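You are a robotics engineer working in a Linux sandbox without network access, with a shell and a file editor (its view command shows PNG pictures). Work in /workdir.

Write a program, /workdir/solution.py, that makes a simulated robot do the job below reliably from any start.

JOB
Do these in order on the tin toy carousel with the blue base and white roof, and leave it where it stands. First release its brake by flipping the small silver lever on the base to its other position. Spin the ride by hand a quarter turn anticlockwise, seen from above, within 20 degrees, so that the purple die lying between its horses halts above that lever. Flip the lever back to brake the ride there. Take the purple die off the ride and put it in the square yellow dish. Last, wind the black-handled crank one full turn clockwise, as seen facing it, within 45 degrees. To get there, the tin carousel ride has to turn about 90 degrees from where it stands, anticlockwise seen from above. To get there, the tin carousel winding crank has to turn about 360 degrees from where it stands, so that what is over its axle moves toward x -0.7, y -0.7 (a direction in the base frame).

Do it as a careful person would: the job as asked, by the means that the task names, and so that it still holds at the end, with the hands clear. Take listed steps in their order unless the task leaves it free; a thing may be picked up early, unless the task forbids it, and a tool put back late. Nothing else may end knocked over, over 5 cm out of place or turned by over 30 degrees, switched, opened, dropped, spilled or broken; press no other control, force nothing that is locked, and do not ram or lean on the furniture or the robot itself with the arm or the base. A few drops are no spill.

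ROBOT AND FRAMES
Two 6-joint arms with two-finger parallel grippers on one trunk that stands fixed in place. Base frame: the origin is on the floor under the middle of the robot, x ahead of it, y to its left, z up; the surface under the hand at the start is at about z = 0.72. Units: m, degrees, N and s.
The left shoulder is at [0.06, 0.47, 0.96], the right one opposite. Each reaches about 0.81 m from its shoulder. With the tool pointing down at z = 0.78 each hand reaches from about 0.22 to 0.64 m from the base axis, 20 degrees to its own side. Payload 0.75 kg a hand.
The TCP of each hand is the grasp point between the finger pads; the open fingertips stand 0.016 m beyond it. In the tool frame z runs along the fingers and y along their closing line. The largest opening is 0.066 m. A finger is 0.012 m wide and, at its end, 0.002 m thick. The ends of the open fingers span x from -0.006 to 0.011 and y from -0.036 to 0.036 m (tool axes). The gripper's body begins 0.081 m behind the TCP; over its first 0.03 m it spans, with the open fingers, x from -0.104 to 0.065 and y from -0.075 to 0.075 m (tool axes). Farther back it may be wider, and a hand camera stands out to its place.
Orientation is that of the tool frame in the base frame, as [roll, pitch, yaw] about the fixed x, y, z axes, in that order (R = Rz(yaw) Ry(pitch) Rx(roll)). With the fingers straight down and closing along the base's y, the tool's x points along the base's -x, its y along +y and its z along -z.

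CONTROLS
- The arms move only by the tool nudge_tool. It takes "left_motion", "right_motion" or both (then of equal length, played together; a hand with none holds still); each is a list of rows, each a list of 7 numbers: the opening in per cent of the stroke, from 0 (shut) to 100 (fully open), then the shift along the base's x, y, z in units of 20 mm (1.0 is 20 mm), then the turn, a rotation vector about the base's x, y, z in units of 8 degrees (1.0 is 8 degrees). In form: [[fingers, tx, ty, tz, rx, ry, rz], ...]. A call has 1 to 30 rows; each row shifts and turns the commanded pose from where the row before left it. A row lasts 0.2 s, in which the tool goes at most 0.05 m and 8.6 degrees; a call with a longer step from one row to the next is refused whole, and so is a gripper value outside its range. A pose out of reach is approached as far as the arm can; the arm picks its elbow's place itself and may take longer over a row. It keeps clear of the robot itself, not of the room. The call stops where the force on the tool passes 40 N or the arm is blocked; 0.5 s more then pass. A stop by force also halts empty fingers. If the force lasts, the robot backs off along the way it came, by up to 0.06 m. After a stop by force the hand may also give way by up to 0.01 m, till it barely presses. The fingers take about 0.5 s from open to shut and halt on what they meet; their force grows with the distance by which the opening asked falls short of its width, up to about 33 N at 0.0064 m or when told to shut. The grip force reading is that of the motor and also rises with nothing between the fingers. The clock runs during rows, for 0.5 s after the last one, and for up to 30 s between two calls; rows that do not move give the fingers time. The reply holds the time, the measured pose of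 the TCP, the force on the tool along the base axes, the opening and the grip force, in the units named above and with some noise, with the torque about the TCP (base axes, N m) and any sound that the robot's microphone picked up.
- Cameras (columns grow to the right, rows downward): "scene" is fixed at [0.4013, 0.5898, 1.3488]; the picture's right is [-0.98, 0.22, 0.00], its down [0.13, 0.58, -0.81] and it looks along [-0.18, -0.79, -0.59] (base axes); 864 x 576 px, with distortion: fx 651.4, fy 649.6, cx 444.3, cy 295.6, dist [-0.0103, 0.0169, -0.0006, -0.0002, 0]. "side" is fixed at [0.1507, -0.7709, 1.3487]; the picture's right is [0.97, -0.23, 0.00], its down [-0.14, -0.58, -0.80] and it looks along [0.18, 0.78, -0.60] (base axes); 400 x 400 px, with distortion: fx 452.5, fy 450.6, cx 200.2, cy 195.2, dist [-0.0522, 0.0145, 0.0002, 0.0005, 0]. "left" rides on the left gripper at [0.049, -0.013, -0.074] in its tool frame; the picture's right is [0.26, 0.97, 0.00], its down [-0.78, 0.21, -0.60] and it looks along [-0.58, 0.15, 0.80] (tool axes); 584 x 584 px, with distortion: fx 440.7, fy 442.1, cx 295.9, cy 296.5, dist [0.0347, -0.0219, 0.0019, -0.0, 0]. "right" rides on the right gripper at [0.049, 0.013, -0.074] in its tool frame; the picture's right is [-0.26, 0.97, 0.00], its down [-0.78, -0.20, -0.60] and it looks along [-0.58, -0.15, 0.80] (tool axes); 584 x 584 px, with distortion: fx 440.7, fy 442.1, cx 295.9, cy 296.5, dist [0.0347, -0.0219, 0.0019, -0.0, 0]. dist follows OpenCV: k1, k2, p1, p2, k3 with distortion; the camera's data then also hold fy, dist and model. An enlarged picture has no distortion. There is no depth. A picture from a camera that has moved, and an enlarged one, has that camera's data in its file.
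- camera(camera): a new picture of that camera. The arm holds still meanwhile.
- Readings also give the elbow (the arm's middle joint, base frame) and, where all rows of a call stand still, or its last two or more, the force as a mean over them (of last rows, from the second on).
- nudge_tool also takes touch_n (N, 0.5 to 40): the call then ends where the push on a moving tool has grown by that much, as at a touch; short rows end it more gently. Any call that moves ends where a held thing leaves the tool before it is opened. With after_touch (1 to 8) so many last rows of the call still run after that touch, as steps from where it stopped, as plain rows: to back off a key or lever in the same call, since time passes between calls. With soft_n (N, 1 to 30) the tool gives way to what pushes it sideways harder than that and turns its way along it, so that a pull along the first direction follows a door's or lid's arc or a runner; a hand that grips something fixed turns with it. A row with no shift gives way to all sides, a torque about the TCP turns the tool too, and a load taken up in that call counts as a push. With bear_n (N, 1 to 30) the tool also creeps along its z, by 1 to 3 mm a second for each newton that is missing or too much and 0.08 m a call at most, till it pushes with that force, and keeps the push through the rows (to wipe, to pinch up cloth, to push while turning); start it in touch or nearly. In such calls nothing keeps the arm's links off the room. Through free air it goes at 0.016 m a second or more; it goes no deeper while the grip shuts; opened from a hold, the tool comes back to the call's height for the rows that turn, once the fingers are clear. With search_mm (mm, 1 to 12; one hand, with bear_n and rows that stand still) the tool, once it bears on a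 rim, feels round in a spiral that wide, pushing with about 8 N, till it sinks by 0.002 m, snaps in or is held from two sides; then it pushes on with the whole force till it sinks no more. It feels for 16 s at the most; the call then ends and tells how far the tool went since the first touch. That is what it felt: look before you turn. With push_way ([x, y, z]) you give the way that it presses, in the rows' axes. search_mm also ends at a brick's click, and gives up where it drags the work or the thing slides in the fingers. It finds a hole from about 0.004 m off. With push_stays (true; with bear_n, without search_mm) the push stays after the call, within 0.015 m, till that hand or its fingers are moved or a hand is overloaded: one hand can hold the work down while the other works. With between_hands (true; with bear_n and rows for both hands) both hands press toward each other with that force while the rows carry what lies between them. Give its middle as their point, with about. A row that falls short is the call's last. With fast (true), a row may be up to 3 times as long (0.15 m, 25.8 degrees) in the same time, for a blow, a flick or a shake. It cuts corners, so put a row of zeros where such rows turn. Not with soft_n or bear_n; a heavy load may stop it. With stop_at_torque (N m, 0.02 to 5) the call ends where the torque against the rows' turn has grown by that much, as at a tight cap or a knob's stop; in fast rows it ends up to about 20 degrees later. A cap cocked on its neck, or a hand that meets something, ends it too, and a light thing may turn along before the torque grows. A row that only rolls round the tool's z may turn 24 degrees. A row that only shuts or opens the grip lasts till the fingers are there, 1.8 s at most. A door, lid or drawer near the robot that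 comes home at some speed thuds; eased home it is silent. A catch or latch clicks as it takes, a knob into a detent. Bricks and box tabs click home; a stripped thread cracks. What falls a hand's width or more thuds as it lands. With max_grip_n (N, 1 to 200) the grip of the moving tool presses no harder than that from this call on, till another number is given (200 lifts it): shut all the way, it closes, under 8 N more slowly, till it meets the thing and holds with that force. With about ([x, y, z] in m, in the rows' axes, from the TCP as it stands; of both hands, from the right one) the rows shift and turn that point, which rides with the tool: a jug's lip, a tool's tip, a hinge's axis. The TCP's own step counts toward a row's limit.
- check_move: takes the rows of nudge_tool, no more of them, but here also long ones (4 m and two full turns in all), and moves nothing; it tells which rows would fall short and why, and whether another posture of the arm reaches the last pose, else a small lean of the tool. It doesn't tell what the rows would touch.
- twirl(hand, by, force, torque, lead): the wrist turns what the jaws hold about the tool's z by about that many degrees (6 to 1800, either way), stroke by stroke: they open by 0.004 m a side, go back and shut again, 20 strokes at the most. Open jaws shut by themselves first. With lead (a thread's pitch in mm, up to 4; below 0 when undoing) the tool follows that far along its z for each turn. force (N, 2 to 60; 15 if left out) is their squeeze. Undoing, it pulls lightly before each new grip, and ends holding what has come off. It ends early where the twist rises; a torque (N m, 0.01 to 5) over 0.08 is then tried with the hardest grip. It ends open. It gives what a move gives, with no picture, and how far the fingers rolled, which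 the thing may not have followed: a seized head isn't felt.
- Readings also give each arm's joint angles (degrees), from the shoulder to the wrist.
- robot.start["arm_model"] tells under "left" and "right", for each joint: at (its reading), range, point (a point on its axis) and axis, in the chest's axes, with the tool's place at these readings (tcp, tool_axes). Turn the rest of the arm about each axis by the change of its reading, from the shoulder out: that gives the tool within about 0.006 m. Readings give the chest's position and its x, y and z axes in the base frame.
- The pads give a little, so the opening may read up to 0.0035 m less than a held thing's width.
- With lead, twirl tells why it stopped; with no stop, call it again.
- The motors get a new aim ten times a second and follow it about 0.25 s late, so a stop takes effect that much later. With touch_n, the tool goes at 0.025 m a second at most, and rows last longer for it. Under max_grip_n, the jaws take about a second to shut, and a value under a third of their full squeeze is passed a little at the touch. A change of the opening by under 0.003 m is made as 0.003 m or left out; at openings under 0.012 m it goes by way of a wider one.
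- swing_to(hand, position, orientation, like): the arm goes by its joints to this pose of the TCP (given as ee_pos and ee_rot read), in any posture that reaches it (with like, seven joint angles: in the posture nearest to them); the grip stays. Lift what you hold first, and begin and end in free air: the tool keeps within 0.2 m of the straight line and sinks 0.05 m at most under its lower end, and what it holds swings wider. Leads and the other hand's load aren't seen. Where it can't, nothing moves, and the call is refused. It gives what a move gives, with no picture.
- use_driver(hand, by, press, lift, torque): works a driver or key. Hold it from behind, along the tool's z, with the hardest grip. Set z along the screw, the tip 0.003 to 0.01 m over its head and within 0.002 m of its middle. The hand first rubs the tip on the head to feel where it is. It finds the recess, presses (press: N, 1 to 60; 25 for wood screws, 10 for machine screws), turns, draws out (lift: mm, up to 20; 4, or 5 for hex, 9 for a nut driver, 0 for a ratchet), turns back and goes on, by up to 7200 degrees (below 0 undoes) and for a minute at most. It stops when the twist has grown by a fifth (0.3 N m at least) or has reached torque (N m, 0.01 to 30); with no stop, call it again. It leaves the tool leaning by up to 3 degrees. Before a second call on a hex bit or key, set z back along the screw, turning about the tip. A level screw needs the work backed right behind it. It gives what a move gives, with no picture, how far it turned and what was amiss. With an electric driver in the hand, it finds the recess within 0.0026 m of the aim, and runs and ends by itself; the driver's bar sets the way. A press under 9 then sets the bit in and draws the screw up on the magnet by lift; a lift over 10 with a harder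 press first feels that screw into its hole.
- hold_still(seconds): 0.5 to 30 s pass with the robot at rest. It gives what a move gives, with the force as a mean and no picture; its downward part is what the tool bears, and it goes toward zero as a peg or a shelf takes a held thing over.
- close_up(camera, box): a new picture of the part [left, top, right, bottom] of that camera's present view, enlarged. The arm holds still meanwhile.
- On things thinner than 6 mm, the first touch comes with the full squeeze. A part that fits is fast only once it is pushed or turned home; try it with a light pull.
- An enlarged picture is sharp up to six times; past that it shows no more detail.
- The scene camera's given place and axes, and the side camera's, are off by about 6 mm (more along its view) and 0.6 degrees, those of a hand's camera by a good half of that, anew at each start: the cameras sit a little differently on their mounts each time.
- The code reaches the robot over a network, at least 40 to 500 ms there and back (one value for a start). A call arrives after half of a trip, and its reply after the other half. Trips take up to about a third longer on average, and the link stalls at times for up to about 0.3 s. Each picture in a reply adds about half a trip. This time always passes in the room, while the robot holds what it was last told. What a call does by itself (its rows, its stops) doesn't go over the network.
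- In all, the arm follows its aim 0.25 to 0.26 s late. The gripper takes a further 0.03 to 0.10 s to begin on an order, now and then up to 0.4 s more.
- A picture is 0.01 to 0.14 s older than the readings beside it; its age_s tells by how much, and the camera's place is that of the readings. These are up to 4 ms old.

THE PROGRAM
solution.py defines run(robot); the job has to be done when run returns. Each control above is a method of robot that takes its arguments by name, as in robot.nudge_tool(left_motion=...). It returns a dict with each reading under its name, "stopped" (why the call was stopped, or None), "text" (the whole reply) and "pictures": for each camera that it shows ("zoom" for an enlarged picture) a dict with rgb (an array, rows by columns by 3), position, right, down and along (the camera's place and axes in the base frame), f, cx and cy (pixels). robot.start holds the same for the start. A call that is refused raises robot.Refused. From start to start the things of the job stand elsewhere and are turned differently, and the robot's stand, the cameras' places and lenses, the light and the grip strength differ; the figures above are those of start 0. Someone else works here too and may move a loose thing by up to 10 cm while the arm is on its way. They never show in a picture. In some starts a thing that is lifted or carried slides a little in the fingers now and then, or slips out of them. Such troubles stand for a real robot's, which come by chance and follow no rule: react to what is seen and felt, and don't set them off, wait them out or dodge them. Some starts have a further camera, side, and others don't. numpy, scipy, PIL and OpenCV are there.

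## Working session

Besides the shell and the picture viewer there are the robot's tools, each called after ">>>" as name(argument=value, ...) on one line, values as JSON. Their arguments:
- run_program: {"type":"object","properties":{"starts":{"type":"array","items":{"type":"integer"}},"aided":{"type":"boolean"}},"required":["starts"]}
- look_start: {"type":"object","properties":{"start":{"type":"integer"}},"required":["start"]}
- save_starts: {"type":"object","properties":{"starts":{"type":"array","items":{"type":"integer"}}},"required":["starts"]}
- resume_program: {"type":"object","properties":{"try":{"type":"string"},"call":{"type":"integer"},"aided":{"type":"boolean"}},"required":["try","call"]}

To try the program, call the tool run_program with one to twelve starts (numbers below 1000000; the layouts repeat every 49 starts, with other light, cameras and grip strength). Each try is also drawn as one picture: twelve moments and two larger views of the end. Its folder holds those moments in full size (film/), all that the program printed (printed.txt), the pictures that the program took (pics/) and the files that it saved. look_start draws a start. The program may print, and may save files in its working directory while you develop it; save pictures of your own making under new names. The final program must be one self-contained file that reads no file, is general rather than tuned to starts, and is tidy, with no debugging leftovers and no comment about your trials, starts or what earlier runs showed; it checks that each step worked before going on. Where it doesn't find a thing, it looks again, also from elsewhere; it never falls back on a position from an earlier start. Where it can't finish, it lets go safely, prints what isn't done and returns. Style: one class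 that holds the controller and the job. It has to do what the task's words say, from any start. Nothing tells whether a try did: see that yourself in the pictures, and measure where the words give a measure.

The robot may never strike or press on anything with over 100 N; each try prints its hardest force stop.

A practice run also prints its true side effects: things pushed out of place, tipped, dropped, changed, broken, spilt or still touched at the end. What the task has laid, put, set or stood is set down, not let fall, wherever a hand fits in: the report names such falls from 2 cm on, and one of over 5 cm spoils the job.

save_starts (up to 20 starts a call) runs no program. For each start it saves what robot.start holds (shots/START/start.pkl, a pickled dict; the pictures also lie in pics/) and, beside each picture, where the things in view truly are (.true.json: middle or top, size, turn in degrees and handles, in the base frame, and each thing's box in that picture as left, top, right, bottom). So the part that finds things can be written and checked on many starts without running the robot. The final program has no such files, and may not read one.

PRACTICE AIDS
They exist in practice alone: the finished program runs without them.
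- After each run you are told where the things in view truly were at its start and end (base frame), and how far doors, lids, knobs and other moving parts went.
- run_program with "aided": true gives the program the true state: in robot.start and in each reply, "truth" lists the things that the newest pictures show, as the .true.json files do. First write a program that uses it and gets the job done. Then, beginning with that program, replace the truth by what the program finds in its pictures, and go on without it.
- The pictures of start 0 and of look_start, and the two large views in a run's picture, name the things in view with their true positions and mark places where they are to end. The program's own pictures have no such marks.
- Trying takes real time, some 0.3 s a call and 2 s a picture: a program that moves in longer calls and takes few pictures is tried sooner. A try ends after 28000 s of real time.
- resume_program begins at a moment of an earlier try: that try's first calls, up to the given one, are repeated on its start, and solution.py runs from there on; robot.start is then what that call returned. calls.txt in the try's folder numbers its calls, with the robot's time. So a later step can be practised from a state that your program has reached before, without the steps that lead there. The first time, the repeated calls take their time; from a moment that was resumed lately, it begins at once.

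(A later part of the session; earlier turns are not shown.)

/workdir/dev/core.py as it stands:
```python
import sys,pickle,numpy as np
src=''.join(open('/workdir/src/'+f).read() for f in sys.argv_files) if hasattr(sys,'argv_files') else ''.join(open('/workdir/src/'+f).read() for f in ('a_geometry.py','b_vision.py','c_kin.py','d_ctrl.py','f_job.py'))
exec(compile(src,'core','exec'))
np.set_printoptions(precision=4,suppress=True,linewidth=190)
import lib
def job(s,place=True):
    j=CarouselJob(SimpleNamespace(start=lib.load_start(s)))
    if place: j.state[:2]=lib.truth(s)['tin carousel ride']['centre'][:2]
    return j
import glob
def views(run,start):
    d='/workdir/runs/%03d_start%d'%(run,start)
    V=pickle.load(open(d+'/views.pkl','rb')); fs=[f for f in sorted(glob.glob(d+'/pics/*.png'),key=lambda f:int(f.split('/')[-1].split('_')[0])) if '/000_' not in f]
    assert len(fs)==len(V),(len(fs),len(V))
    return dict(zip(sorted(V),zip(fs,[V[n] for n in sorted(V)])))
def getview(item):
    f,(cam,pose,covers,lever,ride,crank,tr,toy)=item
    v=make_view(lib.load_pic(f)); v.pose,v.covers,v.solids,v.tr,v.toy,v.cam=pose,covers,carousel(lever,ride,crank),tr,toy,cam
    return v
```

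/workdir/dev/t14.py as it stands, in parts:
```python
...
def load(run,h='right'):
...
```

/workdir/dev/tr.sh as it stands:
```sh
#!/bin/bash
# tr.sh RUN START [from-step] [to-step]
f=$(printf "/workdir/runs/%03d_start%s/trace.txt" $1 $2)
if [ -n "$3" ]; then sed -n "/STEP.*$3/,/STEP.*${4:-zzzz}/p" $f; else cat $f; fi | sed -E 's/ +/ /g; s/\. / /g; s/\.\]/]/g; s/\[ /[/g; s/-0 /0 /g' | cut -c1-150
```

```bash
cd /workdir/dev; cat vv.py; ls /workdir/runs/063_start360 | head -30; ls /workdir/runs/063_start360/film | head -20; for s in 311 409 507; do echo == $s; ./tr.sh 63 $s putting | grep -v parts | sed -n 10,32p; done
```

```text
from lib import *
import sys,os
d=glob.glob(f'/workdir/runs/{int(sys.argv[1]):03d}_{os.environ.get("S","") and "start"+os.environ["S"] or "*"}')[0]
fs=sorted(glob.glob(d+'/**/v[0-9]*.jpg',recursive=True))
if len(sys.argv)>4: fs=[f for f in fs if int(f.split('/v')[-1][:3]) in map(int,sys.argv[4:])]
w=int(sys.argv[3]); ims=[cv2.imread(f) for f in fs]
ims=[cv2.resize(i,(w,w*i.shape[0]//i.shape[1]),interpolation=cv2.INTER_AREA) for i in ims]
cv2.imwrite('/workdir/dev/o.png',mont(ims,int(sys.argv[2])))
calls.txt
film
film.png
log.pkl
pics
printed.txt
solution.py
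trace.txt
v003.jpg
v004.jpg
v007.jpg
v008.jpg
v013.jpg
v014.jpg
v018.jpg
v020.jpg
v031.jpg
v033.jpg
v052.jpg
v053.jpg
v069.jpg
v070.jpg
v076.jpg
v078.jpg
v088.jpg
v089.jpg
v090.jpg
v091.jpg
v095.jpg
v098.jpg
00_0s.png
01_24s.png
02_46s.png
03_83s.png
04_107s.png
05_136s.png
06_171s.png
07_219s.png
08_273s.png
09_386s.png
10_479s.png
11_586s.png
== 311
 look 98 r m 0.88 h 283 jump [0 0 -0.1] 0.0 ride 88.7 crank -2 yaw -0.8 | T lev 0 ride 88.2 crank 0 c [0.521, 0.051] y 0
 die 98 [-24.7 -9.8 122.8] yaw 28 sc 0.87 T [-25 -10 123] yaw 35
 die 99 [-25.6 -9.6 122.8] yaw 32 sc 0.74 T [-25 -10 123] yaw 35
 dish none 98
 plan r 11 0.0s None
 plan l 11 0.0s [-13.3409 19 4 1.7 5.2902 -2.1579] merit -24.1 score -26.3 q [69 25 114 -104 53 -42]
 grip 102 l F [0 -1 -10] w 24.9 g 0
 look 107 l m 0.88 h 158 jump [0.1 -2.7 0 ] 0.5 ride 89.0 crank -2 yaw -0.6 | T lev 0 ride 88.2 crank 0 c [0.521, 0.051] y 0
 die 107 [-24 -9.8 122.8] yaw 34 sc 0.95 T [-25 -10 123] yaw 35
 glide 107 110 l err [-0.9 0 -1.6] F [8 -13 -10] w 24.9 g 0 | T lev 0 ride 88.2 crank 0 c [0.521, 0.051] y 0
 look 111 l m 0.79 h 135 jump [0.1 -0.2 -0.4] 0.2 ride 89.1 crank -2 yaw -0.6 | T lev 0 ride 88.2 crank 0 c [0.521, 0.051] y 0
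 die 111 [-24.2 -10.4 122.8] yaw 34 sc 0.92 T [-25 -10 123] yaw 35
 glide 111 112 l err [-0.5 0.4 -0.8] F [-9 13 6] w 24.9 g 0 | T lev 0 ride 88.2 crank 0 c [0.521, 0.051] y 0
 look 113 l m 0.74 h 61 jump [0.1 0.3 0.1] 0.1 ride 88.6 crank -2 yaw -0.6 | T lev 0 ride 88.2 crank 0 c [0.521, 0.051] y 0
 die 113 [-25 -10.4 122.8] yaw 35 sc 0.79 T [-25 -10 123] yaw 35
 glide 113 114 l err [-1.6 0.5 -0.9] F [-15 18 9] w 25.2 g 1 | T lev 0 ride 90.2 crank 0 c [0.521, 0.051] y 0
 grip 115 l F [-15 17 8] w 21.6 g 1
 grip 116 l F [-11 7 6] w 17.4 g 24
 glide 116 118 l err [-0.5 0.1 -2.3] F [7 -9 -10] w 17.4 g 24 | T lev 0 ride 94.3 crank 0 c [0.522, 0.05] y 0
 plan l 0 0.0s None
 carry -2 [-40 55 0 17.5 1 ] hold [12 3 7]
 grip 124 l F [-3 5 6] w 33.3 g 0
 plan r 86 0.0s [] merit 110.0 score 109.0 q [12 23 101 44 80 -13]
== 409
 look 96 r m 0.86 h 279 jump [-0.6 0 -0.3] 0.2 ride 89.4 crank -2 yaw -0.9 | T lev 0 ride 88.8 crank 0 c [0.52, 0.05] y 0
 look 97 r m 0.86 h 280 jump [0.5 0.5 0 ] 0.3 ride 89.3 crank -2 yaw -0.9 | T lev 0 ride 88.8 crank 0 c [0.52, 0.05] y 0
 die 97 [-23.5 -9.7 122.8] yaw 27 sc 0.68 T [-24 -9 123] yaw 35
 die 98 [-26.1 -9.9 122.8] yaw 32 sc 0.71 T [-24 -9 123] yaw 35
 dish none 97
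 plan r 11 0.0s None
 plan l 11 0.0s [-10.6524 19 4 1.7 6.5732 -1.9156] merit -21.6 score -23.8 q [70 27 110 -100 55 -45]
 grip 101 l F [0 -2 -11] w 25.0 g 0
 look 106 l m 0.87 h 141 jump [-0.6 -2.8 0.3] 0.5 ride 89.4 crank -2 yaw -0.7 | T lev 0 ride 88.8 crank 0 c [0.52, 0.05] y 0
 die 106 [-24.1 -10 122.8] yaw 39 sc 0.72 T [-24 -9 123] yaw 35
 glide 106 107 l err [-1.6 1.1 -1.4] F [-8 12 6] w 25.0 g 0 | T lev 0 ride 88.8 crank 0 c [0.52, 0.05] y 0
 look 108 l m 0.63 h 82 jump [-0.1 -0.3 -0.1] 0.2 ride 89.5 crank -2 yaw -0.7 | T lev 0 ride 88.8 crank 0 c [0.52, 0.05] y 0
 die 108 [-24.4 -10.1 122.8] yaw 36 sc 0.89 T [-24 -9 123] yaw 35
 glide 108 111 l err [0.4 -0.7 -0.7] F [-8 14 6] w 25.0 g 0 | T lev 0 ride 88.8 crank 0 c [0.52, 0.05] y 0
 look 112 l m 0.90 h 57 jump [-0.5 -0.1 0 ] 0.2 ride 89.3 crank -2 yaw -0.7 | T lev 0 ride 88.8 crank 0 c [0.52, 0.05] y 0
 die 112 [-25.1 -10.3 122.8] yaw 36 sc 0.74 T [-24 -9 123] yaw 35
 glide 112 113 l err [-0.2 0 -0.7] F [-12 16 7] w 25.2 g 0 | T lev 0 ride 93.1 crank 0 c [0.52, 0.05] y 0
 grip 114 l F [-12 15 7] w 20.2 g 1
 grip 115 l F [-10 12 7] w 17.3 g 23
 glide 115 117 l err [-0.4 0 -2.8] F [9 -17 -12] w 17.3 g 23 | T lev 0 ride 97.3 crank 0 c [0.521, 0.05] y 0
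 plan l 0 0.0s None
 carry -2 [-40 55 0 17.5 1 ] hold [11 4 8]
 grip 123 l F [-11 28 8] w 33.1 g 0
== 507
 look 100 r m 0.93 h 310 jump [0 0 -0] 0.0 ride 90.2 crank -2 yaw -0.8 | T lev 0 ride 90.1 crank 0 c [0.52, 0.05] y 0
 die 100 [-24 -10.3 122.8] yaw 32 sc 0.90 T [-23 -10 123] yaw 37
 die 101 [-25.1 -10.2 122.8] yaw 34 sc 0.78 T [-23 -10 123] yaw 37
 dish none 100
 plan r 11 0.1s None
 plan l 11 0.0s [-11.8165 19 4 1.7 5.0877 -2.2777] merit -25.3 score -27.5 q [69 26 112 -102 54 -44]
 grip 104 l F [1 1 -9] w 25.0 g 0
 look 109 l m 0.83 h 150 jump [-0.3 -1.3 0.1] 0.3 ride 90.5 crank -2 yaw -0.7 | T lev 0 ride 90.1 crank 0 c [0.52, 0.05] y 0
 die 109 [-23.3 -10.7 122.8] yaw 38 sc 0.95 T [-23 -10 123] yaw 37
 glide 109 110 l err [-1.1 0 -2.7] F [-7 12 7] w 25.0 g 0 | T lev 0 ride 90.1 crank 0 c [0.52, 0.05] y 0
 look 111 l m 0.88 h 103 jump [-0.2 -0.2 -0.2] 0.2 ride 90.4 crank -2 yaw -0.7 | T lev 0 ride 90.1 crank 0 c [0.52, 0.05] y 0
 die 111 [-24.5 -10.3 122.8] yaw 37 sc 0.89 T [-23 -10 123] yaw 37
 glide 111 112 l err [-0.9 -0.1 -0.3] F [-9 13 6] w 25.0 g 0 | T lev 0 ride 90.1 crank 0 c [0.52, 0.05] y 0
 look 113 l m 0.92 h 61 jump [-0.5 -0.6 -0.1] 0.1 ride 90.6 crank -2 yaw -0.7 | T lev 0 ride 90.1 crank 0 c [0.52, 0.05] y 0
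 die 113 [-25 -10.7 122.8] yaw 37 sc 0.76 T [-23 -10 123] yaw 37
 glide 113 115 l err [-1.9 -1.5 -0.3] F [-14 16 10] w 25.3 g 1 | T lev 0 ride 92.9 crank 0 c [0.521, 0.05] y 0
 grip 116 l F [-13 11 8] w 21.8 g 2
 grip 117 l F [-10 10 8] w 18.2 g 32
 glide 117 119 l err [-1.2 -1.7 -1.7] F [-1 -2 -6] w 17.3 g 29 | T lev 0 ride 99.8 crank 0 c [0.524, 0.049] y 0
 plan l 0 0.0s None
 carry -2 [-40 55 0 17.5 1 ] hold [11 3 8]
 grip 125 l F [-4 10 6] w 33.3 g 0
 plan r 87 0.0s [] merit 110.0 score 108.6 q [49 -5 126 -14 44 -43]
```

```bash
cd /workdir; diff bak/f_job.py src/f_job.py
```

```text
212a213,221
>     def ride_views(self):
>         """Pictures of the gaps between the horses: the one at the front, then those at the sides."""
>         yield self.survey(self.right)
>         for arm, azimuth in ((self.right, 270), (self.left, 90)):
>             self.ready(arm)
>             self.park(arm.other)
>             if self.face(arm, polar(0.05, azimuth, DECK_Z), 0.28, azimuth + np.array([-15, 0, 15]), (28, 36)):
>                 yield self.look(arm, strict=False)
> 
228c237
<             yield self.survey(self.right)
---
>             yield from self.ride_views()
249c258,259
<         The fingers clear the die by the play, and their tips pass its nearer side corner by the overlap.
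---
>         One finger clears the die's nearer side corner by the play and passes it by the overlap. The other one
>         only clears a die that lies square to it: it brushes a slanting die straight, if in doubt away from the column.
251,253c261,266
<         centre, slant = self.die[:3, 3], np.radians(abs(wrapped(heading - azimuth_of(self.die[:3, 0]), 90)))
<         opening = np.ptp(apply(self.die, DIE_CORNERS) @ polar(1, heading + 90)) + 2 * play
<         depth = overlap - DIE_SIDE / 2 * (np.cos(slant) - np.sin(slant))
---
>         centre, left = self.die[:3, 3], polar(1, heading + 90)
>         bias = -7 * np.sign(centre @ left)
>         slant = np.radians(wrapped(azimuth_of(self.die[:3, 0]) - heading - bias, 90) + bias)
>         cosine, sine = DIE_SIDE / 2 * np.cos(slant), DIE_SIDE / 2 * abs(np.sin(slant))
>         opening, depth = DIE_SIDE / 2 + cosine + sine + 2 * play, overlap - cosine + sine
>         aside = np.sign(slant) * (DIE_SIDE / 2 - cosine - sine) / 2 * left
257c270
<             grasp = pad_pose(self.die[:3, 3] + lift * Z, heading, pitch, 0, depth)
---
>             grasp = pad_pose(self.die[:3, 3] + aside + lift * Z, heading, pitch, 0, depth)
263c276
<         return SimpleNamespace(opening=opening, pose=pose, poses=poses, level=level, depth=depth, slant=slant)
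---
>         return SimpleNamespace(opening=opening, pose=pose, poses=poses, level=level, depth=depth, slant=abs(slant))
265a279
>         """Ways to take the die. Only the narrowest grasp may graze the horses."""
269,270c283,284
<             choices = [(heading, pitch, *grasp) for heading, pitch in grid(gap + 180 + np.arange(-39, 40, 3), (19, 23))
<                        for grasp in ((0.004, 0.002), (0.005, 0.003), (0.008, 0.0035), (0.012, 0.0045))]
---
>             choices = [(heading, pitch, *grasp) for heading, pitch in grid(gap + 180 + np.arange(-40, 41, 2), (19, 23))
>                        for grasp in ((0.004, 0.0017), (0.006, 0.0027), (0.008, 0.0035), (0.012, 0.0045))]
279c293
<             if min(body, tips) > -0.006:
---
>             if min(body, tips) > (-0.006 if play < 0.002 else 0.0005):
283,284c297,298
<     def pick_die(self):
<         """Takes the die with the hand that gets at it best, and returns that arm. The right one is nearer the dish."""
---
>     def choose_hand(self):
>         """The arm that gets at the die best, and its plan. The right one is nearer the dish."""
294,296c308,339
<         _, arm, plan = max(options, key=lambda option: option[0])
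<         self.ready(arm)
<         self.begin(arm, plan)
---
>         return max(options, key=lambda option: option[0])[1:]
> 
>     def watch_die(self, arm, strict):
>         """Looks at the die from close by, and returns by how much that has shifted and turned its known pose."""
>         self.doubt(ride=1.5)
>         view = self.look(arm, strict) if self.on_deck(self.die[:3, 3]) else self.take_view(arm.hand)
>         known, seen = self.die, self.spot_die(view, self.die)
>         if seen is None and (strict or not self.shows_die(view, known)):
>             raise Unfinished("the die isn't where it was")
>         self.die = known if seen is None else seen
>         change = inverse(known) @ self.die
>         return np.linalg.norm(change[:3, 3]), abs(wrapped(azimuth_of(change[:3, 0]), 90))
> 
>     def near_die(self, arm, plan):
>         """Leads the fingers around the die, aiming anew at each stop. The horses may halt the last stretch early."""
>         arm.way_out = [plan.poses[0]]
>         for back, tolerance in ((max(plan.level, 0.04), 0.003), (0.016, 0.0015)):
>             self.glide(arm, plan.pose(back), tolerance, 0.006)
>             arm.way_out = [plan.pose(plan.level), plan.poses[0]]
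>             if self.watch_die(arm, strict=False)[0] > 0.012:
>                 raise Unfinished("the die has moved")
>         self.glide(arm, plan.pose(0), spacing=0.004, corrections=1, shortfall=0.01)
> 
>     def pick_die(self):
>         """Takes the die and returns the arm that holds it. The fingers shut gently first, lest it shoot away."""
>         for _ in range(3):
>             arm, plan = self.choose_hand()
>             self.ready(arm)
>             self.begin(arm, plan)
>             shifted, turned = self.watch_die(arm, strict=True)
>             if shifted < 0.006 and turned < 10:
>                 break
297a341
>         self.grip(arm, 0, force=2)
303c347
<             self.grip(arm, plan.opening)
---
>             self.grip(arm, arm.width + 0.006)
310,327d353
<     def near_die(self, arm, plan):
<         """Leads the fingers around the die, aiming anew at each stop. The horses may halt the last stretch early."""
<         planned = self.die
<         arm.way_out = [plan.poses[0]]
<         for stop, (back, tolerance) in enumerate(((max(plan.level, 0.04), 0.003), (0.016, 0.0015), (0, 0.002))):
<             self.doubt(ride=1.5)
<             view = self.look(arm, strict=stop == 0) if self.on_deck(planned[:3, 3]) else self.take_view(arm.hand)
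<             die = self.spot_die(view, self.die)
<             gone = die is None and (stop == 0 or not self.shows_die(view, self.die))
<             self.die = self.die if die is None else die
<             if gone or np.linalg.norm((self.die - planned)[:3, 3]) > 0.015:
<                 raise Unfinished("the die isn't where it was")
<             if back > 0:
<                 self.glide(arm, plan.pose(back), tolerance, 0.006)
<                 arm.way_out = [plan.pose(plan.level), plan.poses[0]]
<             else:
<                 self.glide(arm, plan.pose(0), tolerance, 0.004, corrections=1, shortfall=0.01)
< 
405c431
<         distances, plans, start, opening = self.surroundings(arm, CRANK), [], self.crank, 0.032
---
>         distances, plans, start = self.surroundings(arm, CRANK), [], self.crank
415c441,442
<             body, tips = self.hand_room(distances, poses, opening)
---
>             body, tips = self.hand_room(distances, poses, 0.032)
>             opening = 0.032 + 2 * np.clip(tips - 0.006, 0, 0.004)
```

```bash
cd /workdir/dev; cat > t95.py <<'E'
import pickle,sys,numpy as np
np.set_printoptions(precision=1,suppress=True,linewidth=170)
def show(run,start,a,b):
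    log=pickle.load(open(f'/workdir/runs/{run:03d}_start{start}/log.pkl','rb'))
    print('==',start)
    for n in range(a,b+1):
        k,kw,r=log[n-1]; t={x['name']:x for x in r.get('truth',[])}
        d=t.get('game die'); c=t.get('tin carousel ride')
        s=''
        if d and c: s='die %s yaw %.0f ride %.1f'%((np.array(d['centre'])-c['centre'])[:2]*1e3,d['yaw']%90,c['now'])+' z %.3f'%d['centre'][2]
        print(n,k,'pos',np.array(r['left_ee_pos'])*1e3,'w %.1f'%(r['left_gripper_width']*1e3) if 'left_gripper_width' in r else '',np.array(r['left_force']) if 'left_force' in r else '',s) if 'left_ee_pos' in r else print(n,k,s)
show(63,360,113,121); show(63,311,112,119); show(63,409,111,118); show(63,507,112,122)
E
python t95.py
```

```text
== 360
113 nudge_tool pos [467.8  46.3 844.9] w 25.1 [-1.   2.1 -7. ] die [-24. -10.] yaw 35 ride 89.9 z 0.843
114 camera die [-24. -10.] yaw 35 ride 89.9 z 0.843
115 nudge_tool pos [481.7  42.6 845.8] w 25.1 [-13.5  15.6   8.5] die [-20. -13.] yaw 32 ride 92.5 z 0.843
116 nudge_tool pos [480.5  39.9 845.7] w 0.0 [-9.6  6.6  4.2] die [-13. -19.] yaw 49 ride 105.5 z 0.843
117 nudge_tool pos [480.5  39.9 845.7] w 0.0 [-9.5  8.1  4.1] die [-13. -19.] yaw 49 ride 105.5 z 0.843
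118 nudge_tool pos [480.5  39.9 845.6] w 6.1 [-8.   8.2  5.6] die [-14. -20.] yaw 56 ride 102.5 z 0.843
119 nudge_tool pos [437.   53.8 852.2] w 6.1 [  8.6 -15.  -10.3] die [-21. -12.] yaw 29 ride 75.3 z 0.843
120 nudge_tool pos [377.9  66.5 920. ] w 6.1 [  7.1 -14.5  -8.4] die [-21. -12.] yaw 29 ride 75.3 z 0.843
121 swing_to pos [185.5 194.7 956.1] w 6.1 [  0.6 -14.4  -5.9] die [-21. -12.] yaw 29 ride 75.3 z 0.843
== 311
112 nudge_tool pos [468.1  48.1 846. ] w 24.9 [-9.3 12.9  6.5] die [-25. -10.] yaw 34 ride 88.2 z 0.843
113 camera die [-25. -10.] yaw 34 ride 88.2 z 0.843
114 nudge_tool pos [482.   44.4 844.8] w 25.2 [-15.4  17.5   9.3] die [-20. -11.] yaw 34 ride 90.2 z 0.843
115 nudge_tool pos [481.6  43.8 845.1] w 21.6 [-15.1  16.9   8.3] die [-19. -13.] yaw 44 ride 91.7 z 0.843
116 nudge_tool pos [480.2  41.2 845.3] w 17.4 [-11.4   7.3   6.3] die [-19. -17.] yaw 58 ride 94.7 z 0.843
117 nudge_tool pos [480.8  42.  846.9] w 17.4 [  8.6 -14.2 -11. ] die [-18. -16.] yaw 58 ride 94.3 z 0.845
118 nudge_tool pos [479.7  41.3 847. ] w 17.4 [  7.1  -8.7 -10.4] die [-19. -17.] yaw 58 ride 94.3 z 0.845
119 nudge_tool pos [438.7  55.6 855.6] w 17.4 [  9.2 -14.1 -11.8] die [-60.  -2.] yaw 59 ride 93.4 z 0.854
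== 409
111 nudge_tool pos [466.7  44.6 846.9] w 25.0 [-8.1 14.2  6.4] die [-24.  -9.] yaw 34 ride 88.8 z 0.843
112 camera die [-24.  -9.] yaw 34 ride 88.8 z 0.843
113 nudge_tool pos [481.5  42.3 845.6] w 25.2 [-11.5  15.8   7.4] die [-20. -11.] yaw 42 ride 93.1 z 0.843
114 nudge_tool pos [480.4  40.8 845.5] w 20.2 [-12.1  15.2   7.3] die [-19. -15.] yaw 57 ride 95.9 z 0.843
115 nudge_tool pos [479.5  39.5 845.6] w 17.3 [-10.3  12.4   7. ] die [-19. -17.] yaw 66 ride 98.2 z 0.843
116 nudge_tool pos [479.1  39.6 845.7] w 17.3 [  8.7 -15.9 -10. ] die [-19. -16.] yaw 66 ride 97.5 z 0.843
117 nudge_tool pos [479.1  39.5 846.8] w 17.3 [  9.  -17.1 -12.5] die [-19. -16.] yaw 66 ride 97.3 z 0.844
118 nudge_tool pos [434.6  52.  854.2] w 17.3 [  9.3 -14.5 -10.2] die [-63.  -4.] yaw 67 ride 88.6 z 0.852
== 507
112 nudge_tool pos [466.9  45.5 846.6] w 25.0 [-9.1 12.8  6.3] die [-23. -10.] yaw 36 ride 90.1 z 0.843
113 camera die [-23. -10.] yaw 36 ride 90.1 z 0.843
114 nudge_tool pos [481.   41.6 845.5] w 25.0 [-15.   18.6   8.7] die [-20. -12.] yaw 29 ride 92.3 z 0.843
115 nudge_tool pos [481.5  40.6 845.4] w 25.3 [-14.1  15.7  10.2] die [-21. -13.] yaw 29 ride 92.9 z 0.843
116 nudge_tool pos [481.6  40.4 845.5] w 21.8 [-12.7  11.4   7.7] die [-20. -13.] yaw 15 ride 94.1 z 0.843
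117 nudge_tool pos [480.8  38.8 845.5] w 18.2 [-9.5 10.4  8. ] die [-22. -13.] yaw 5 ride 95.5 z 0.844
118 nudge_tool pos [479.7  39.5 845.7] w 17.9 [  6.3 -14.8  -8.5] die [-22. -13.] yaw 2 ride 94.0 z 0.843
119 nudge_tool pos [479.6  37.1 847.8] w 17.3 [-0.7 -1.7 -5.8] die [-21. -16.] yaw 89 ride 99.8 z 0.845
120 nudge_tool pos [437.4  52.6 849.7] w 17.3 [  9.1 -13.8 -11.2] die [-64.   0.] yaw 87 ride 74.3 z 0.847
121 nudge_tool pos [377.7  65.7 919.7] w 17.3 [  6.3 -14.4  -9.8] die [-123.   13.] yaw 87 ride 74.3 z 0.917
122 nudge_tool pos [ 366.4 -123.3  802. ] w 17.3 [-11.7  28.    4.1] die [-146. -182.] yaw 56 ride 74.3 z 0.788
```

```bash
cd /workdir/dev; ls /workdir/runs/063_start360/pics | sed -n 1,200p | grep -E '^1(1|2)' | tr '\n' ' '; cat /workdir/src/a_geometry.py
```

```text
112_right.json 112_right.png 113_right.json 113_right.png 114_side.json 114_side.png 115_scene.json 115_scene.png 119_right.json 119_right.png 123_right.json 123_right.png 124_right.json 124_right.png 125_zoom.json 125_zoom.png """Works a tin toy carousel: brake off, quarter turn, brake on, die into the dish, one turn of the crank.

Outline models of the things are fitted to the pictures. Each fit of a hand's picture also refines that
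arm's joint offsets, so that the moves are planned for where the fingers truly are.
Lengths are in metres; joint angles are in radians, all other angles in degrees.
"""
from itertools import islice
from types import SimpleNamespace

import cv2
import numpy as np
from scipy.ndimage import map_coordinates
from scipy.optimize import least_squares
from scipy.spatial import ConvexHull, cKDTree
from scipy.spatial.transform import Rotation

HANDS = ("left", "right")
JOINTS = [0, 1, 3, 4, 5, 6]
STROKE, PAD_X, TIP_Z, FINGER_TINT = 0.066, 0.003, 0.016, (1.05, 1, 0.98)
LINK_R, ROBOT_STAND = 0.04, ((-1, -1, 0), (0.185, 1, 0.83))
X, Y, Z = np.eye(3)

# The carousel in its own frame: origin on the table under its axis, lever toward -x.
TABLE_Z = 0.72
FAR_SIDE = (0.2, -2, 0), (2, 2, 0.3)  # the arms keep out of the room behind it
DRUM_R, RIM_R, DECK_R, ROOF_R, COLUMN_R = 0.1239, 0.1278, 0.1143, 0.1256, 0.014
RIM_Z, DECK_Z, ROOF_Z, APEX_Z = 0.1062, 0.1138, 0.2362, 0.3104
HORSE_R, HORSE_AZIMUTHS, HORSE_COLOURS = 0.08, (45, 135, 225, 315), ((135, "yellow"), (225, "white"))
LEVER_PIVOT, LEVER_SWING = np.array([-0.126, 0, 0.0505]), 25
CRANK_AZIMUTH, CRANK_Z, CRANK_THROW = 135, 0.055, 0.036
HANDLE_R, HANDLE_SPAN = 0.0107, (0.148, 0.192)
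DIE_SIDE = 0.018
DISH_SIDE, DISH_HEIGHT, DISH_FLOOR = 0.12, 0.025, 0.003


# ---------------------------------------------------------------- geometry

def frame(position=(0, 0, 0), axes=np.eye(3)):
    pose = np.eye(4)
    pose[:3, :3], pose[:3, 3] = axes, position
    return pose


def turn(axis, degrees):
    return frame(axes=Rotation.from_rotvec(np.radians(degrees) * axis).as_matrix())


def apply(pose, points):
    return np.asarray(points) @ pose[:3, :3].T + pose[:3, 3]


def inverse(pose):
    return frame(-pose[:3, :3].T @ pose[:3, 3], pose[:3, :3].T)


def displaced(pose, step):
    """The pose shifted by step[:3] and turned about its own origin by the rotation vector step[3:6]."""
    return frame(pose[:3, 3] + step[:3], Rotation.from_rotvec(step[3:6]).as_matrix() @ pose[:3, :3])


def step_between(start, end):
    return np.r_[end[:3, 3] - start[:3, 3], Rotation.from_matrix(end[:3, :3] @ start[:3, :3].T).as_rotvec()]


def polar(radius, azimuth, z=0.0):
    return np.array([radius * np.cos(np.radians(azimuth)), radius * np.sin(np.radians(azimuth)), z])


def azimuth_of(point):
    return np.degrees(np.arctan2(point[1], point[0]))


def wrapped(degrees, period=360):
    return (degrees + period / 2) % period - period / 2


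def tool_pose(position, heading, pitch, roll=0):
    """Fingers toward the heading and pitched down; the hand's camera is on top at roll 0, below at 180."""
    return frame(position) @ turn(Z, heading) @ turn(Y, 90 + pitch) @ turn(Z, 180 + roll)


def pad_pose(point, heading, pitch, roll, depth):
    """The tool pose that has the point midway between the pads, that far behind the fingertips."""
    return tool_pose(point, heading, pitch, roll) @ frame((-PAD_X, 0, depth - TIP_Z))


def pad_point(pose, depth):
    return apply(pose, (PAD_X, 0, TIP_Z - depth))


def grid(*axes):
    return np.stack(np.meshgrid(*axes, indexing="ij"), -1).reshape(-1, len(axes))


def box(low, high):
    return grid(*zip(low, high))


def rounded_box(low, high, chamfer):
    return np.concatenate([box(low + cut, high - cut) for cut in chamfer * (1 - np.eye(3))])


def prism(radius, bottom, top, sides, top_radius=None):
    return np.array([polar(r, 360 * (k + 0.5) / sides, z) for k in range(sides)
                     for r, z in ((radius, bottom), (top_radius or radius, top))])


def placed(pose, solids):
    return [(colour, apply(pose, corners)) for colour, corners in solids]


# ---------------------------------------------------------------- shapes: lists of (colour, convex corners)

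BASE = [("blue", prism(DRUM_R, 0, 0.099, 48)), ("yellow", prism(RIM_R, 0.1008, RIM_Z, 48)),
        ("red", prism(DECK_R, 0.108, DECK_Z, 48)), (None, prism(COLUMN_R, DECK_Z, ROOF_Z, 12))]
RIDE = [("red", prism(ROOF_R, ROOF_Z, 0.2518, 12)), ("white", prism(0.1203, 0.2518, APEX_Z, 12, 0.011))]
HORSE = [("not red", prism(0.0193, DECK_Z, 0.1205, 16)), (None, box((-0.008, -0.03, 0.122), (0.008, 0.022, 0.185)))]
RIDE += [part for azimuth in HORSE_AZIMUTHS for part in placed(turn(Z, azimuth) @ frame(HORSE_R * X), HORSE)]
LEVER = [("not blue", rounded_box((-0.0287, -0.0057, -0.003), (0.001, 0.0057, 0.003), 0.0012))]
SCREEN = [(None, np.r_[prism(0.14, 0, 0.26, 16), [(0, 0, 0.33)]])]
CRANK = [("brown", apply(frame(-CRANK_THROW * Z) @ turn(Y, 90), prism(HANDLE_R, *HANDLE_SPAN, 16))),
         (None, box((0.143, -0.005, -CRANK_THROW), (0.152, 0.005, 0.005))),
         (None, apply(turn(Y, 90), prism(0.007, DRUM_R, 0.148, 8)))]
DIE_CORNERS = rounded_box([-0.49 * DIE_SIDE] * 3, [0.49 * DIE_SIDE] * 3, 0.0013)
DISH_CORNERS = box((-DISH_SIDE / 2, -DISH_SIDE / 2, 0), (DISH_SIDE / 2, DISH_SIDE / 2, DISH_HEIGHT))
DIE=[("purple",DIE_CORNERS)]; DISH=[("yellow",DISH_CORNERS)]  # DEV


def lever_frame(angle):
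    """The lever points along -x of this frame; it is raised at positive angles."""
    return frame(LEVER_PIVOT) @ turn(Y, angle)


def crank_frame(angle):
    """The axle points out along x of this frame; the handle hangs at 0 and the angle counts clockwise."""
    return turn(Z, CRANK_AZIMUTH) @ frame(CRANK_Z * Z) @ turn(X, -angle)


def carousel(lever, ride, crank):
    return BASE + placed(turn(Z, ride), RIDE) + placed(lever_frame(lever), LEVER) + placed(crank_frame(crank), CRANK)


def unlit(solids):
    """The solids as things that only hide others."""
    return [(None, corners) for _, corners in solids]


def fingers(width, margin=0.0):
    tip = grid((-0.001 - margin, 0.0086 + margin), (-0.0002 - margin, 0.0018 + margin), [0.016 + margin])
    root = grid((-0.022 - 2 * margin, 0.022 + 4 * margin), (0.0054 - margin, 0.0274 + margin), [-0.047])
    return [("dark", (np.r_[tip, root] + width / 2 * Y) * [1, side, 1]) for side in (1, -1)]
```

```bash
cd /workdir/dev; cat t79.py; cat t92.py; time python t79.py 2>&1 | tail -60
```

```text
from core import *
from multiprocessing import Pool
def one(s):
    j=job(s); T=lib.truth(s); p=np.array(T['game die']['centre'])-T['tin carousel ride']['centre']
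    for a in j.arms.values(): a.joints=j.PARK
    out=[]
    for ride in (88,91):
        j.state[j.RIDE]=ride; j.die=turn(Z,ride)@frame((*p[:2],0.1228))@turn(Z,T['game die']['yaw'])
        plans=j.pick_plans(j.right)
        for a in (j.right if s not in (17,37) else j.left,):
            b=j.choose(a,plans); out.append(None if b is None else (np.round(b.name,1).tolist(),float(round(b.merit*1e3,1)),round(np.degrees(b.slant)),round(b.opening*1e3)))
    return max(p.merit for p in plans) if plans else -1,s,round(np.hypot(*p[:2])*1e3),out
with Pool(2) as p: A=p.map(one,range(49))
for a in sorted(A)[:16]: print(a[1:])
import glob,re,numpy as np,sys
out=[]
for f in sorted(glob.glob('/workdir/runs/0[2-9]*/trace.txt')):
    name=f.split('/')[-2]; s=int(name.split('start')[1])
    if int(name[:3])<int(sys.argv[1]): continue
    L=[re.sub(' +',' ',l) for l in open(f).read().split('\n')]; plans={}; gl=[]; die=None
    for i,l in enumerate(L):
        m=re.match(r' plan ([lr]) \d+ \S+ \[(.*?)\] merit',l)
        if m and len(m[2].split())==6: plans[m[1]]=np.array(list(map(float,m[2].split()))).round(1)
        m=re.match(r' die \d+ \[(.*?)\] yaw (\d+)',l)
        if m: die=m[1].split()[:2]+[m[2]]
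        m=re.match(r' glide \d+ \d+ ([lr]) err \[(.*?)\] F .* w (\S+) g \S+ ?(\| T lev \S+ ride (\S+))?',l)
        if m: gl.append(m)
        m=re.match(r' grip \d+ ([lr]) F .* w (\S+) g (\d+)',l)
        if m and int(m[3])>12 and m[1] in plans and len(gl)>1:
            p=plans[m[1]]; plans={}
            if p[5]<float(sys.argv[2]): out.append((s%49,name,m[1],p.tolist(),'die',' '.join(die),'err',gl[-1][2],'w',gl[-2][3],gl[-1][3],'->',m[2],'ride',gl[-2][5],gl[-1][5]))
for o in sorted(out): print(*o)
(39, 46, [([14.0, 19.0, 4.0, 1.7, 8.8, -3.0], -32.1, 34, 25), ([17.0, 19.0, 4.0, 1.7, 8.8, -3.0], -32.1, 34, 25)])
(41, 39, [([8.0, 19.0, 4.0, 1.7, 8.2, -3.0], -31.0, 15, 23), ([11.0, 19.0, 4.0, 1.7, 8.2, -3.0], -31.0, 15, 23)])
(17, 26, [([-14.0, 19.0, 4.0, 1.7, 4.4, -2.4], -26.6, 47, 25), ([-11.0, 19.0, 4.0, 1.7, 4.4, -2.4], -26.6, 47, 25)])
(19, 40, [([8.0, 19.0, 4.0, 1.7, 8.5, -2.0], -20.9, 7, 22), ([11.0, 19.0, 4.0, 1.7, 8.5, -2.0], -20.9, 7, 22)])
(30, 32, [([-8.0, 19.0, 4.0, 1.7, 9.0, -0.9], -15.3, 46, 25), ([-5.0, 19.0, 4.0, 1.7, 9.0, -0.9], -15.3, 46, 25)])
(43, 29, [([-8.0, 19.0, 4.0, 1.7, 6.7, -1.0], -14.4, 5, 22), ([-5.0, 19.0, 4.0, 1.7, 6.7, -1.0], -14.4, 5, 22)])
(37, 34, [([-18.0, 19.0, 4.0, 1.7, 7.5, -0.3], -12.2, 26, 24), ([-15.0, 19.0, 4.0, 1.7, 7.5, -0.3], -12.2, 26, 24)])
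(35, 63, [([6.0, 19.0, 4.0, 1.7, 15.8, 1.8], -7.2, 32, 25), ([9.0, 19.0, 4.0, 1.7, 15.8, 1.8], -7.2, 32, 25)])
(14, 50, [([8.0, 19.0, 4.0, 1.7, 11.5, 1.6], -7.2, 20, 24), ([11.0, 19.0, 4.0, 1.7, 11.5, 1.6], -7.2, 20, 24)])
(20, 44, [([4.0, 19.0, 6.0, 2.7, 10.8, 1.2], -5.5, 7, 24), ([7.0, 19.0, 6.0, 2.7, 10.8, 1.2], -5.5, 7, 24)])
(0, 49, [([2.0, 19.0, 6.0, 2.7, 13.1, 2.3], -5.2, 43, 27), ([5.0, 19.0, 6.0, 2.7, 13.1, 2.3], -5.2, 43, 27)])
(26, 38, [([-8.0, 19.0, 6.0, 2.7, 10.2, 1.6], -4.9, 7, 24), ([-5.0, 19.0, 6.0, 2.7, 10.2, 1.6], -4.9, 7, 24)])
(6, 37, [([-10.0, 19.0, 6.0, 2.7, 10.2, 1.7], -4.8, 9, 25), ([-7.0, 19.0, 6.0, 2.7, 10.2, 1.7], -4.8, 9, 25)])
(2, 38, [([-4.0, 19.0, 8.0, 3.5, 10.2, 1.0], -4.8, 13, 27), ([-1.0, 19.0, 8.0, 3.5, 10.2, 1.0], -4.8, 13, 27)])
(48, 47, [([-4.0, 19.0, 8.0, 3.5, 13.0, 1.9], -4.3, 39, 29), ([-1.0, 19.0, 8.0, 3.5, 13.0, 1.9], -4.3, 39, 29)])
(27, 44, [([2.0, 19.0, 6.0, 2.7, 11.1, 2.2], -4.0, 1, 24), ([5.0, 19.0, 6.0, 2.7, 11.1, 2.2], -4.0, 1, 24)])
real	6m20.421s
user	8m58.228s
sys	0m1.253s
```

```bash
cd /workdir/dev; cat > t96.py <<'E'
import pickle,sys,glob,numpy as np
np.set_printoptions(precision=0,suppress=True,linewidth=170)
for f in sorted(glob.glob('/workdir/runs/0*/log.pkl')):
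    name=f.split('/')[-2]
    try: s=int(name.split('start')[1].split('_')[0])
    except Exception: continue
    if int(name[:3])<int(sys.argv[1]) or s%49 not in map(int,sys.argv[2:]): continue
    log=pickle.load(open(f,'rb'))
    def st(n):
        r=log[n][2]; t={x['name']:x for x in r.get('truth',[])}; d=t.get('game die'); c=t.get('tin carousel ride')
        return '(%.0f,%.0f y%.0f r%.0f)'%(*((np.array(d['centre'])-c['centre'])[:2]*1e3),d['yaw']%90,c['now']) if d and c else '-'
    for n,(k,kw,r) in enumerate(log):
        if k=='nudge_tool' and 'max_grip_n' in kw and n>60:
            h='left' if 'left_motion' in kw else 'right'
            p=[x for x in log[:n] if h+'_gripper_width' in x[2]][-1][2]
            if kw[h+'_motion'][0][0]==0 and 0.019<p[h+'_gripper_width']<0.036 and 0.83<r[h+'_ee_pos'][2]<0.86:
                c=max(i for i in range(n) if log[i][0]=='camera'); e=n+(kw['max_grip_n']<10)
                print(s%49,name,h[0],'w %.1f'%(p[h+'_gripper_width']*1e3),st(c),st(n-1),st(e),'-> %.1f'%(log[e][2][h+'_gripper_width']*1e3),'slow'*(e>n)); break
E
python t96.py 25 17 30
```

```text
17 027_start17 l w 26.6 (-24,-10 y35 r90) (-22,-13 y36 r95) (-21,-11 y36 r94) -> 23.8 
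30 027_start30 r w 28.0 (-32,-1 y38 r88) (-32,2 y36 r86) (-28,2 y35 r87) -> 24.1 
17 031_start164 l w 26.4 (-24,-9 y35 r90) (-22,-12 y36 r94) (-21,-10 y36 r94) -> 24.1 
17 038_start213 l w 26.4 - - - -> 23.9 
17 039_start262 l w 26.9 - - - -> 23.8 
30 039_start275 r w 27.4 - - - -> 24.1 
17 055_start507 l w 26.6 (-22,-13 y37 r95) (-21,-13 y38 r95) (-12,-20 y44 r99) -> 0.0 
30 055_start520 r w 28.1 (-32,1 y36 r86) (-32,2 y36 r86) (-29,2 y34 r87) -> 23.8 
17 060_start311 l w 26.7 (-22,-13 y35 r94) (-21,-13 y36 r95) (-21,-12 y37 r95) -> 24.0 slow
17 060_start360 l w 26.6 (-22,-13 y35 r94) (-22,-13 y36 r95) (-13,-19 y50 r106) -> 0.0 slow
17 060_start409 l w 26.4 (-22,-12 y35 r94) (-22,-14 y36 r95) (-18,-18 y75 r99) -> 17.0 slow
17 060_start507 l w 26.6 (-21,-13 y35 r94) (-22,-14 y36 r96) (-12,-19 y52 r107) -> 0.0 slow
17 063_start311 l w 25.2 (-25,-10 y34 r88) (-20,-11 y34 r90) (-19,-17 y58 r95) -> 17.4 slow
17 063_start360 l w 25.1 (-24,-10 y35 r90) (-20,-13 y32 r92) (-13,-19 y49 r106) -> 0.0 slow
17 063_start409 l w 25.2 (-24,-9 y34 r89) (-20,-11 y42 r93) (-19,-17 y66 r98) -> 17.3 slow
17 063_start507 l w 25.3 (-23,-10 y36 r90) (-21,-13 y29 r93) (-22,-13 y5 r96) -> 18.2 slow
30 063_start520 r w 25.3 (-32,0 y37 r87) (-30,-2 y34 r91) (-30,-3 y34 r91) -> 23.8 slow
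30 063_start569 r w 25.5 (-32,-1 y37 r87) (-29,-2 y28 r87) (-29,-4 y27 r87) -> 23.7 slow
```

```bash
cd /workdir; grep -h PROBE runs/06[12]*/trace.txt | sed -E 's/ +/ /g'; cat src/c_kin.py | sed -n 1,159p | grep -n -A14 -E 'def (horse_distance|finger_points|body_distance)|^HAND_BODY'
```

```text
PROBE -9 19 0 0 tip [-24.5 -12.2 126.2] head -14.4 pitch 19.3 w 26.4 ride +4.6 toy [1. 0.]
PROBE -13 19 0 0 tip [-23.4 -12.9 126.5] head -15.9 pitch 19.0 w 26.7 ride +2.3 toy [ 3. -1.]
PROBE -17 19 0 0 tip [-17.5 -16.1 124.3] head -16.0 pitch 19.3 w 26.7 ride -1.4 toy [ 9. -5.]
PROBE -13 19 0 -2 tip [-13. -17.6 122.4] head -14.5 pitch 19.1 w 26.4 ride +0.8 toy [13. -7.]
PROBE -13 19 0 3 tip [-21.6 -14.2 128.9] head -16.5 pitch 19.1 w 25.8 ride +2.7 toy [ 3. -2.]
PROBE -13 17 0 0 tip [-10.3 -17.7 123.9] head -10.1 pitch 17.0 w 26.1 ride -3.2 toy [13. -7.]
PROBE -13 15 0 0 tip [-10.6 -17.8 126.3] head -11.3 pitch 15.1 w 26.1 ride -1.9 toy [10. -6.]
PROBE -13 13 0 0 tip [-11. -20.1 125.4] head -12.4 pitch 13.1 w 25.5 ride -1.2 toy [11. -5.]
PROBE -13 11 0 0 tip [-11.2 -21. 128.1] head -13.8 pitch 10.7 w 25.2 ride +0.2 toy [12. -5.]
PROBE -13 23 0 0 tip [-19.6 -15. 122.4] head -15.6 pitch 23.6 w 26.1 ride +1.6 toy [ 5. -7.]
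PROBE -13 19 12 2 tip [-25.1 -14.2 125.7] head -16.9 pitch 19.6 w 23.7 ride +3.0 toy [0. 0.]
PROBE -13 19 -12 2 tip [ -5.9 -19. 139.5] head -13.5 pitch 18.4 w 26.4 ride +0.0 toy [ -4. -22.]
PROBE fail the left arm can't reach
107:HAND_BODY = np.r_[shell((-0.025, -0.075, -0.105), (0.025, 0.075, -0.078)),
108-                  shell((-0.104, -0.025, -0.125), (-0.025, 0.025, -0.085)),
109-                  shell((0.025, -0.03, -0.1), (0.066, 0.03, -0.07)),
110-                  shell((-0.04, -0.035, -0.2), (0.03, 0.035, -0.105), 0.02)]
111-
112-
113:def finger_points(width):
114-    """Points on the edges of both fingers."""
115-    back = np.linspace(0, 0.094, 20)
116-    xs = [np.interp(back, (0, 0.063), ends) for ends in np.linspace((-0.004, -0.028), (0.01, 0.028), 5)]
117-    ys = [width / 2 + np.interp(back, (0, 0.063), ends) for ends in ((0, 0), (0.002, 0.0274))]
118-    return np.concatenate([np.c_[x, side * y, 0.016 - back] for x in xs for y in ys for side in (1, -1)])
119-
120-
121-def link_points(arm, joints):
122-    """Points along the middle of the arm from above the elbow to the wrist."""
123-    points = chain(arm, joints)[1]
124-    return np.r_[np.linspace(points[1], points[2], 4)[2:], np.linspace(points[2], points[4], 12)]
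125-
126-
127-def box_distance(points, low, high):
--
132:def body_distance(points):
133-    """Distances from the drum, the column and the roof; points in the carousel's frame."""
134-    section = np.c_[np.hypot(points[:, 0], points[:, 1]), points[:, 2]]
135-    cone = np.maximum((section - (ROOF_R, 0.2518)) @ (0.46, 0.89), box_distance(section, (-1, ROOF_Z), (ROOF_R, 0.32)))
136-    return np.min([box_distance(section, (-1, -1), (DRUM_R, RIM_Z)), box_distance(section, (-1, 0.1), (RIM_R, RIM_Z)),
137-                   box_distance(section, (-1, 0), (DECK_R, DECK_Z)), box_distance(section, (-1, 0), (COLUMN_R, ROOF_Z)),
138-                   cone], 0)
139-
140-
141-def shape_distance(points, pose, shape):
142-    """Distances from the boxes around the solids of a shape at that pose."""
143-    local = apply(inverse(pose), points)
144-    return np.min([box_distance(local, corners.min(0), corners.max(0)) for _, corners in shape], 0)
145-
146-
147:def horse_distance(points, ride):
148-    """Distances from the horses' stands, poles, legs, bodies and heads; points in the carousel's frame."""
149-    parts = []
150-    for azimuth in HORSE_AZIMUTHS:
151-        local = apply(inverse(turn(Z, ride + azimuth) @ frame(HORSE_R * X)), points)
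152-        section = np.c_[np.hypot(local[:, 0], local[:, 1]), local[:, 2]]
153-        parts += [box_distance(section, (-1, 0), (0.021, 0.12)), box_distance(section, (-1, 0), (0.002, ROOF_Z)),
154-                  box_distance(local, (-0.005, -0.014, 0), (0.005, 0.014, 0.15)) - 0.004,
155-                  box_distance(local, (0, -0.0165, 0.151), (0, 0.0165, 0.157)) - 0.009,
156-                  box_distance(local, (-0.007, -0.039, 0.168), (0.007, -0.008, 0.193))]
157-    return np.min(parts, 0)
158-
159-
```

```bash
cd /workdir/dev; python t96.py 25 39 41 19 43 37 35 14 | sort -n
```

```text
14 026_start14 r w 25.1 (-47,15 y31 r91) (-44,17 y39 r91) (-38,18 y12 r90) -> 16.8 
14 038_start210 r w 25.1 - - - -> 16.7 
19 027_start19 r w 23.8 (-36,18 y16 r89) (-36,18 y16 r88) (-35,19 y13 r88) -> 16.9 
19 031_start166 r w 23.9 (-35,20 y13 r85) (-35,20 y13 r85) (-33,21 y9 r85) -> 16.7 
19 039_start264 r w 23.9 - - - -> 16.9 
19 055_start509 r w 25.2 (-35,19 y13 r86) (-34,20 y12 r85) (-33,21 y11 r85) -> 16.9 
35 031_start182 r w 28.9 (-59,22 y63 r87) (-59,22 y63 r87) (-59,23 y63 r87) -> 22.7 
37 027_start37 l w 27.0 (-31,-16 y46 r88) (-30,-17 y47 r89) (-25,-17 y75 r89) -> 16.9 
37 031_start184 l w 26.9 (-31,-16 y45 r88) (-30,-17 y46 r89) (-26,-18 y70 r89) -> 17.0 
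37 038_start233 l w 27.0 - - - -> 17.2 
37 039_start233 l w 27.0 - - - -> 17.0 
37 055_start527 l w 26.0 (-29,-17 y47 r90) (-29,-17 y48 r91) (-25,-18 y73 r91) -> 17.2 
39 042_start39 r w 28.5 (-41,19 y70 r88) (-40,23 y70 r85) (-26,23 y13 r90) -> 16.8 
39 047_start39 r w 26.7 (-41,20 y69 r87) (-40,20 y67 r85) (-34,20 y5 r85) -> 16.9 
39 055_start529 r w 28.0 (-39,24 y68 r84) (-39,25 y68 r83) (-24,24 y19 r88) -> 16.8 
41 042_start41 r w 24.8 (-34,20 y79 r85) (-33,22 y77 r83) (-29,22 y6 r83) -> 16.8 
41 047_start41 r w 24.0 (-36,17 y84 r89) (-35,17 y83 r88) (-36,16 y7 r89) -> 16.8 
41 055_start531 r w 23.7 (-35,17 y83 r88) (-35,17 y83 r88) (-32,17 y11 r88) -> 16.9 
43 055_start533 r w 25.2 (-29,2 y0 r91) (-30,2 y0 r90) (-23,1 y3 r93) -> 17.1 
```

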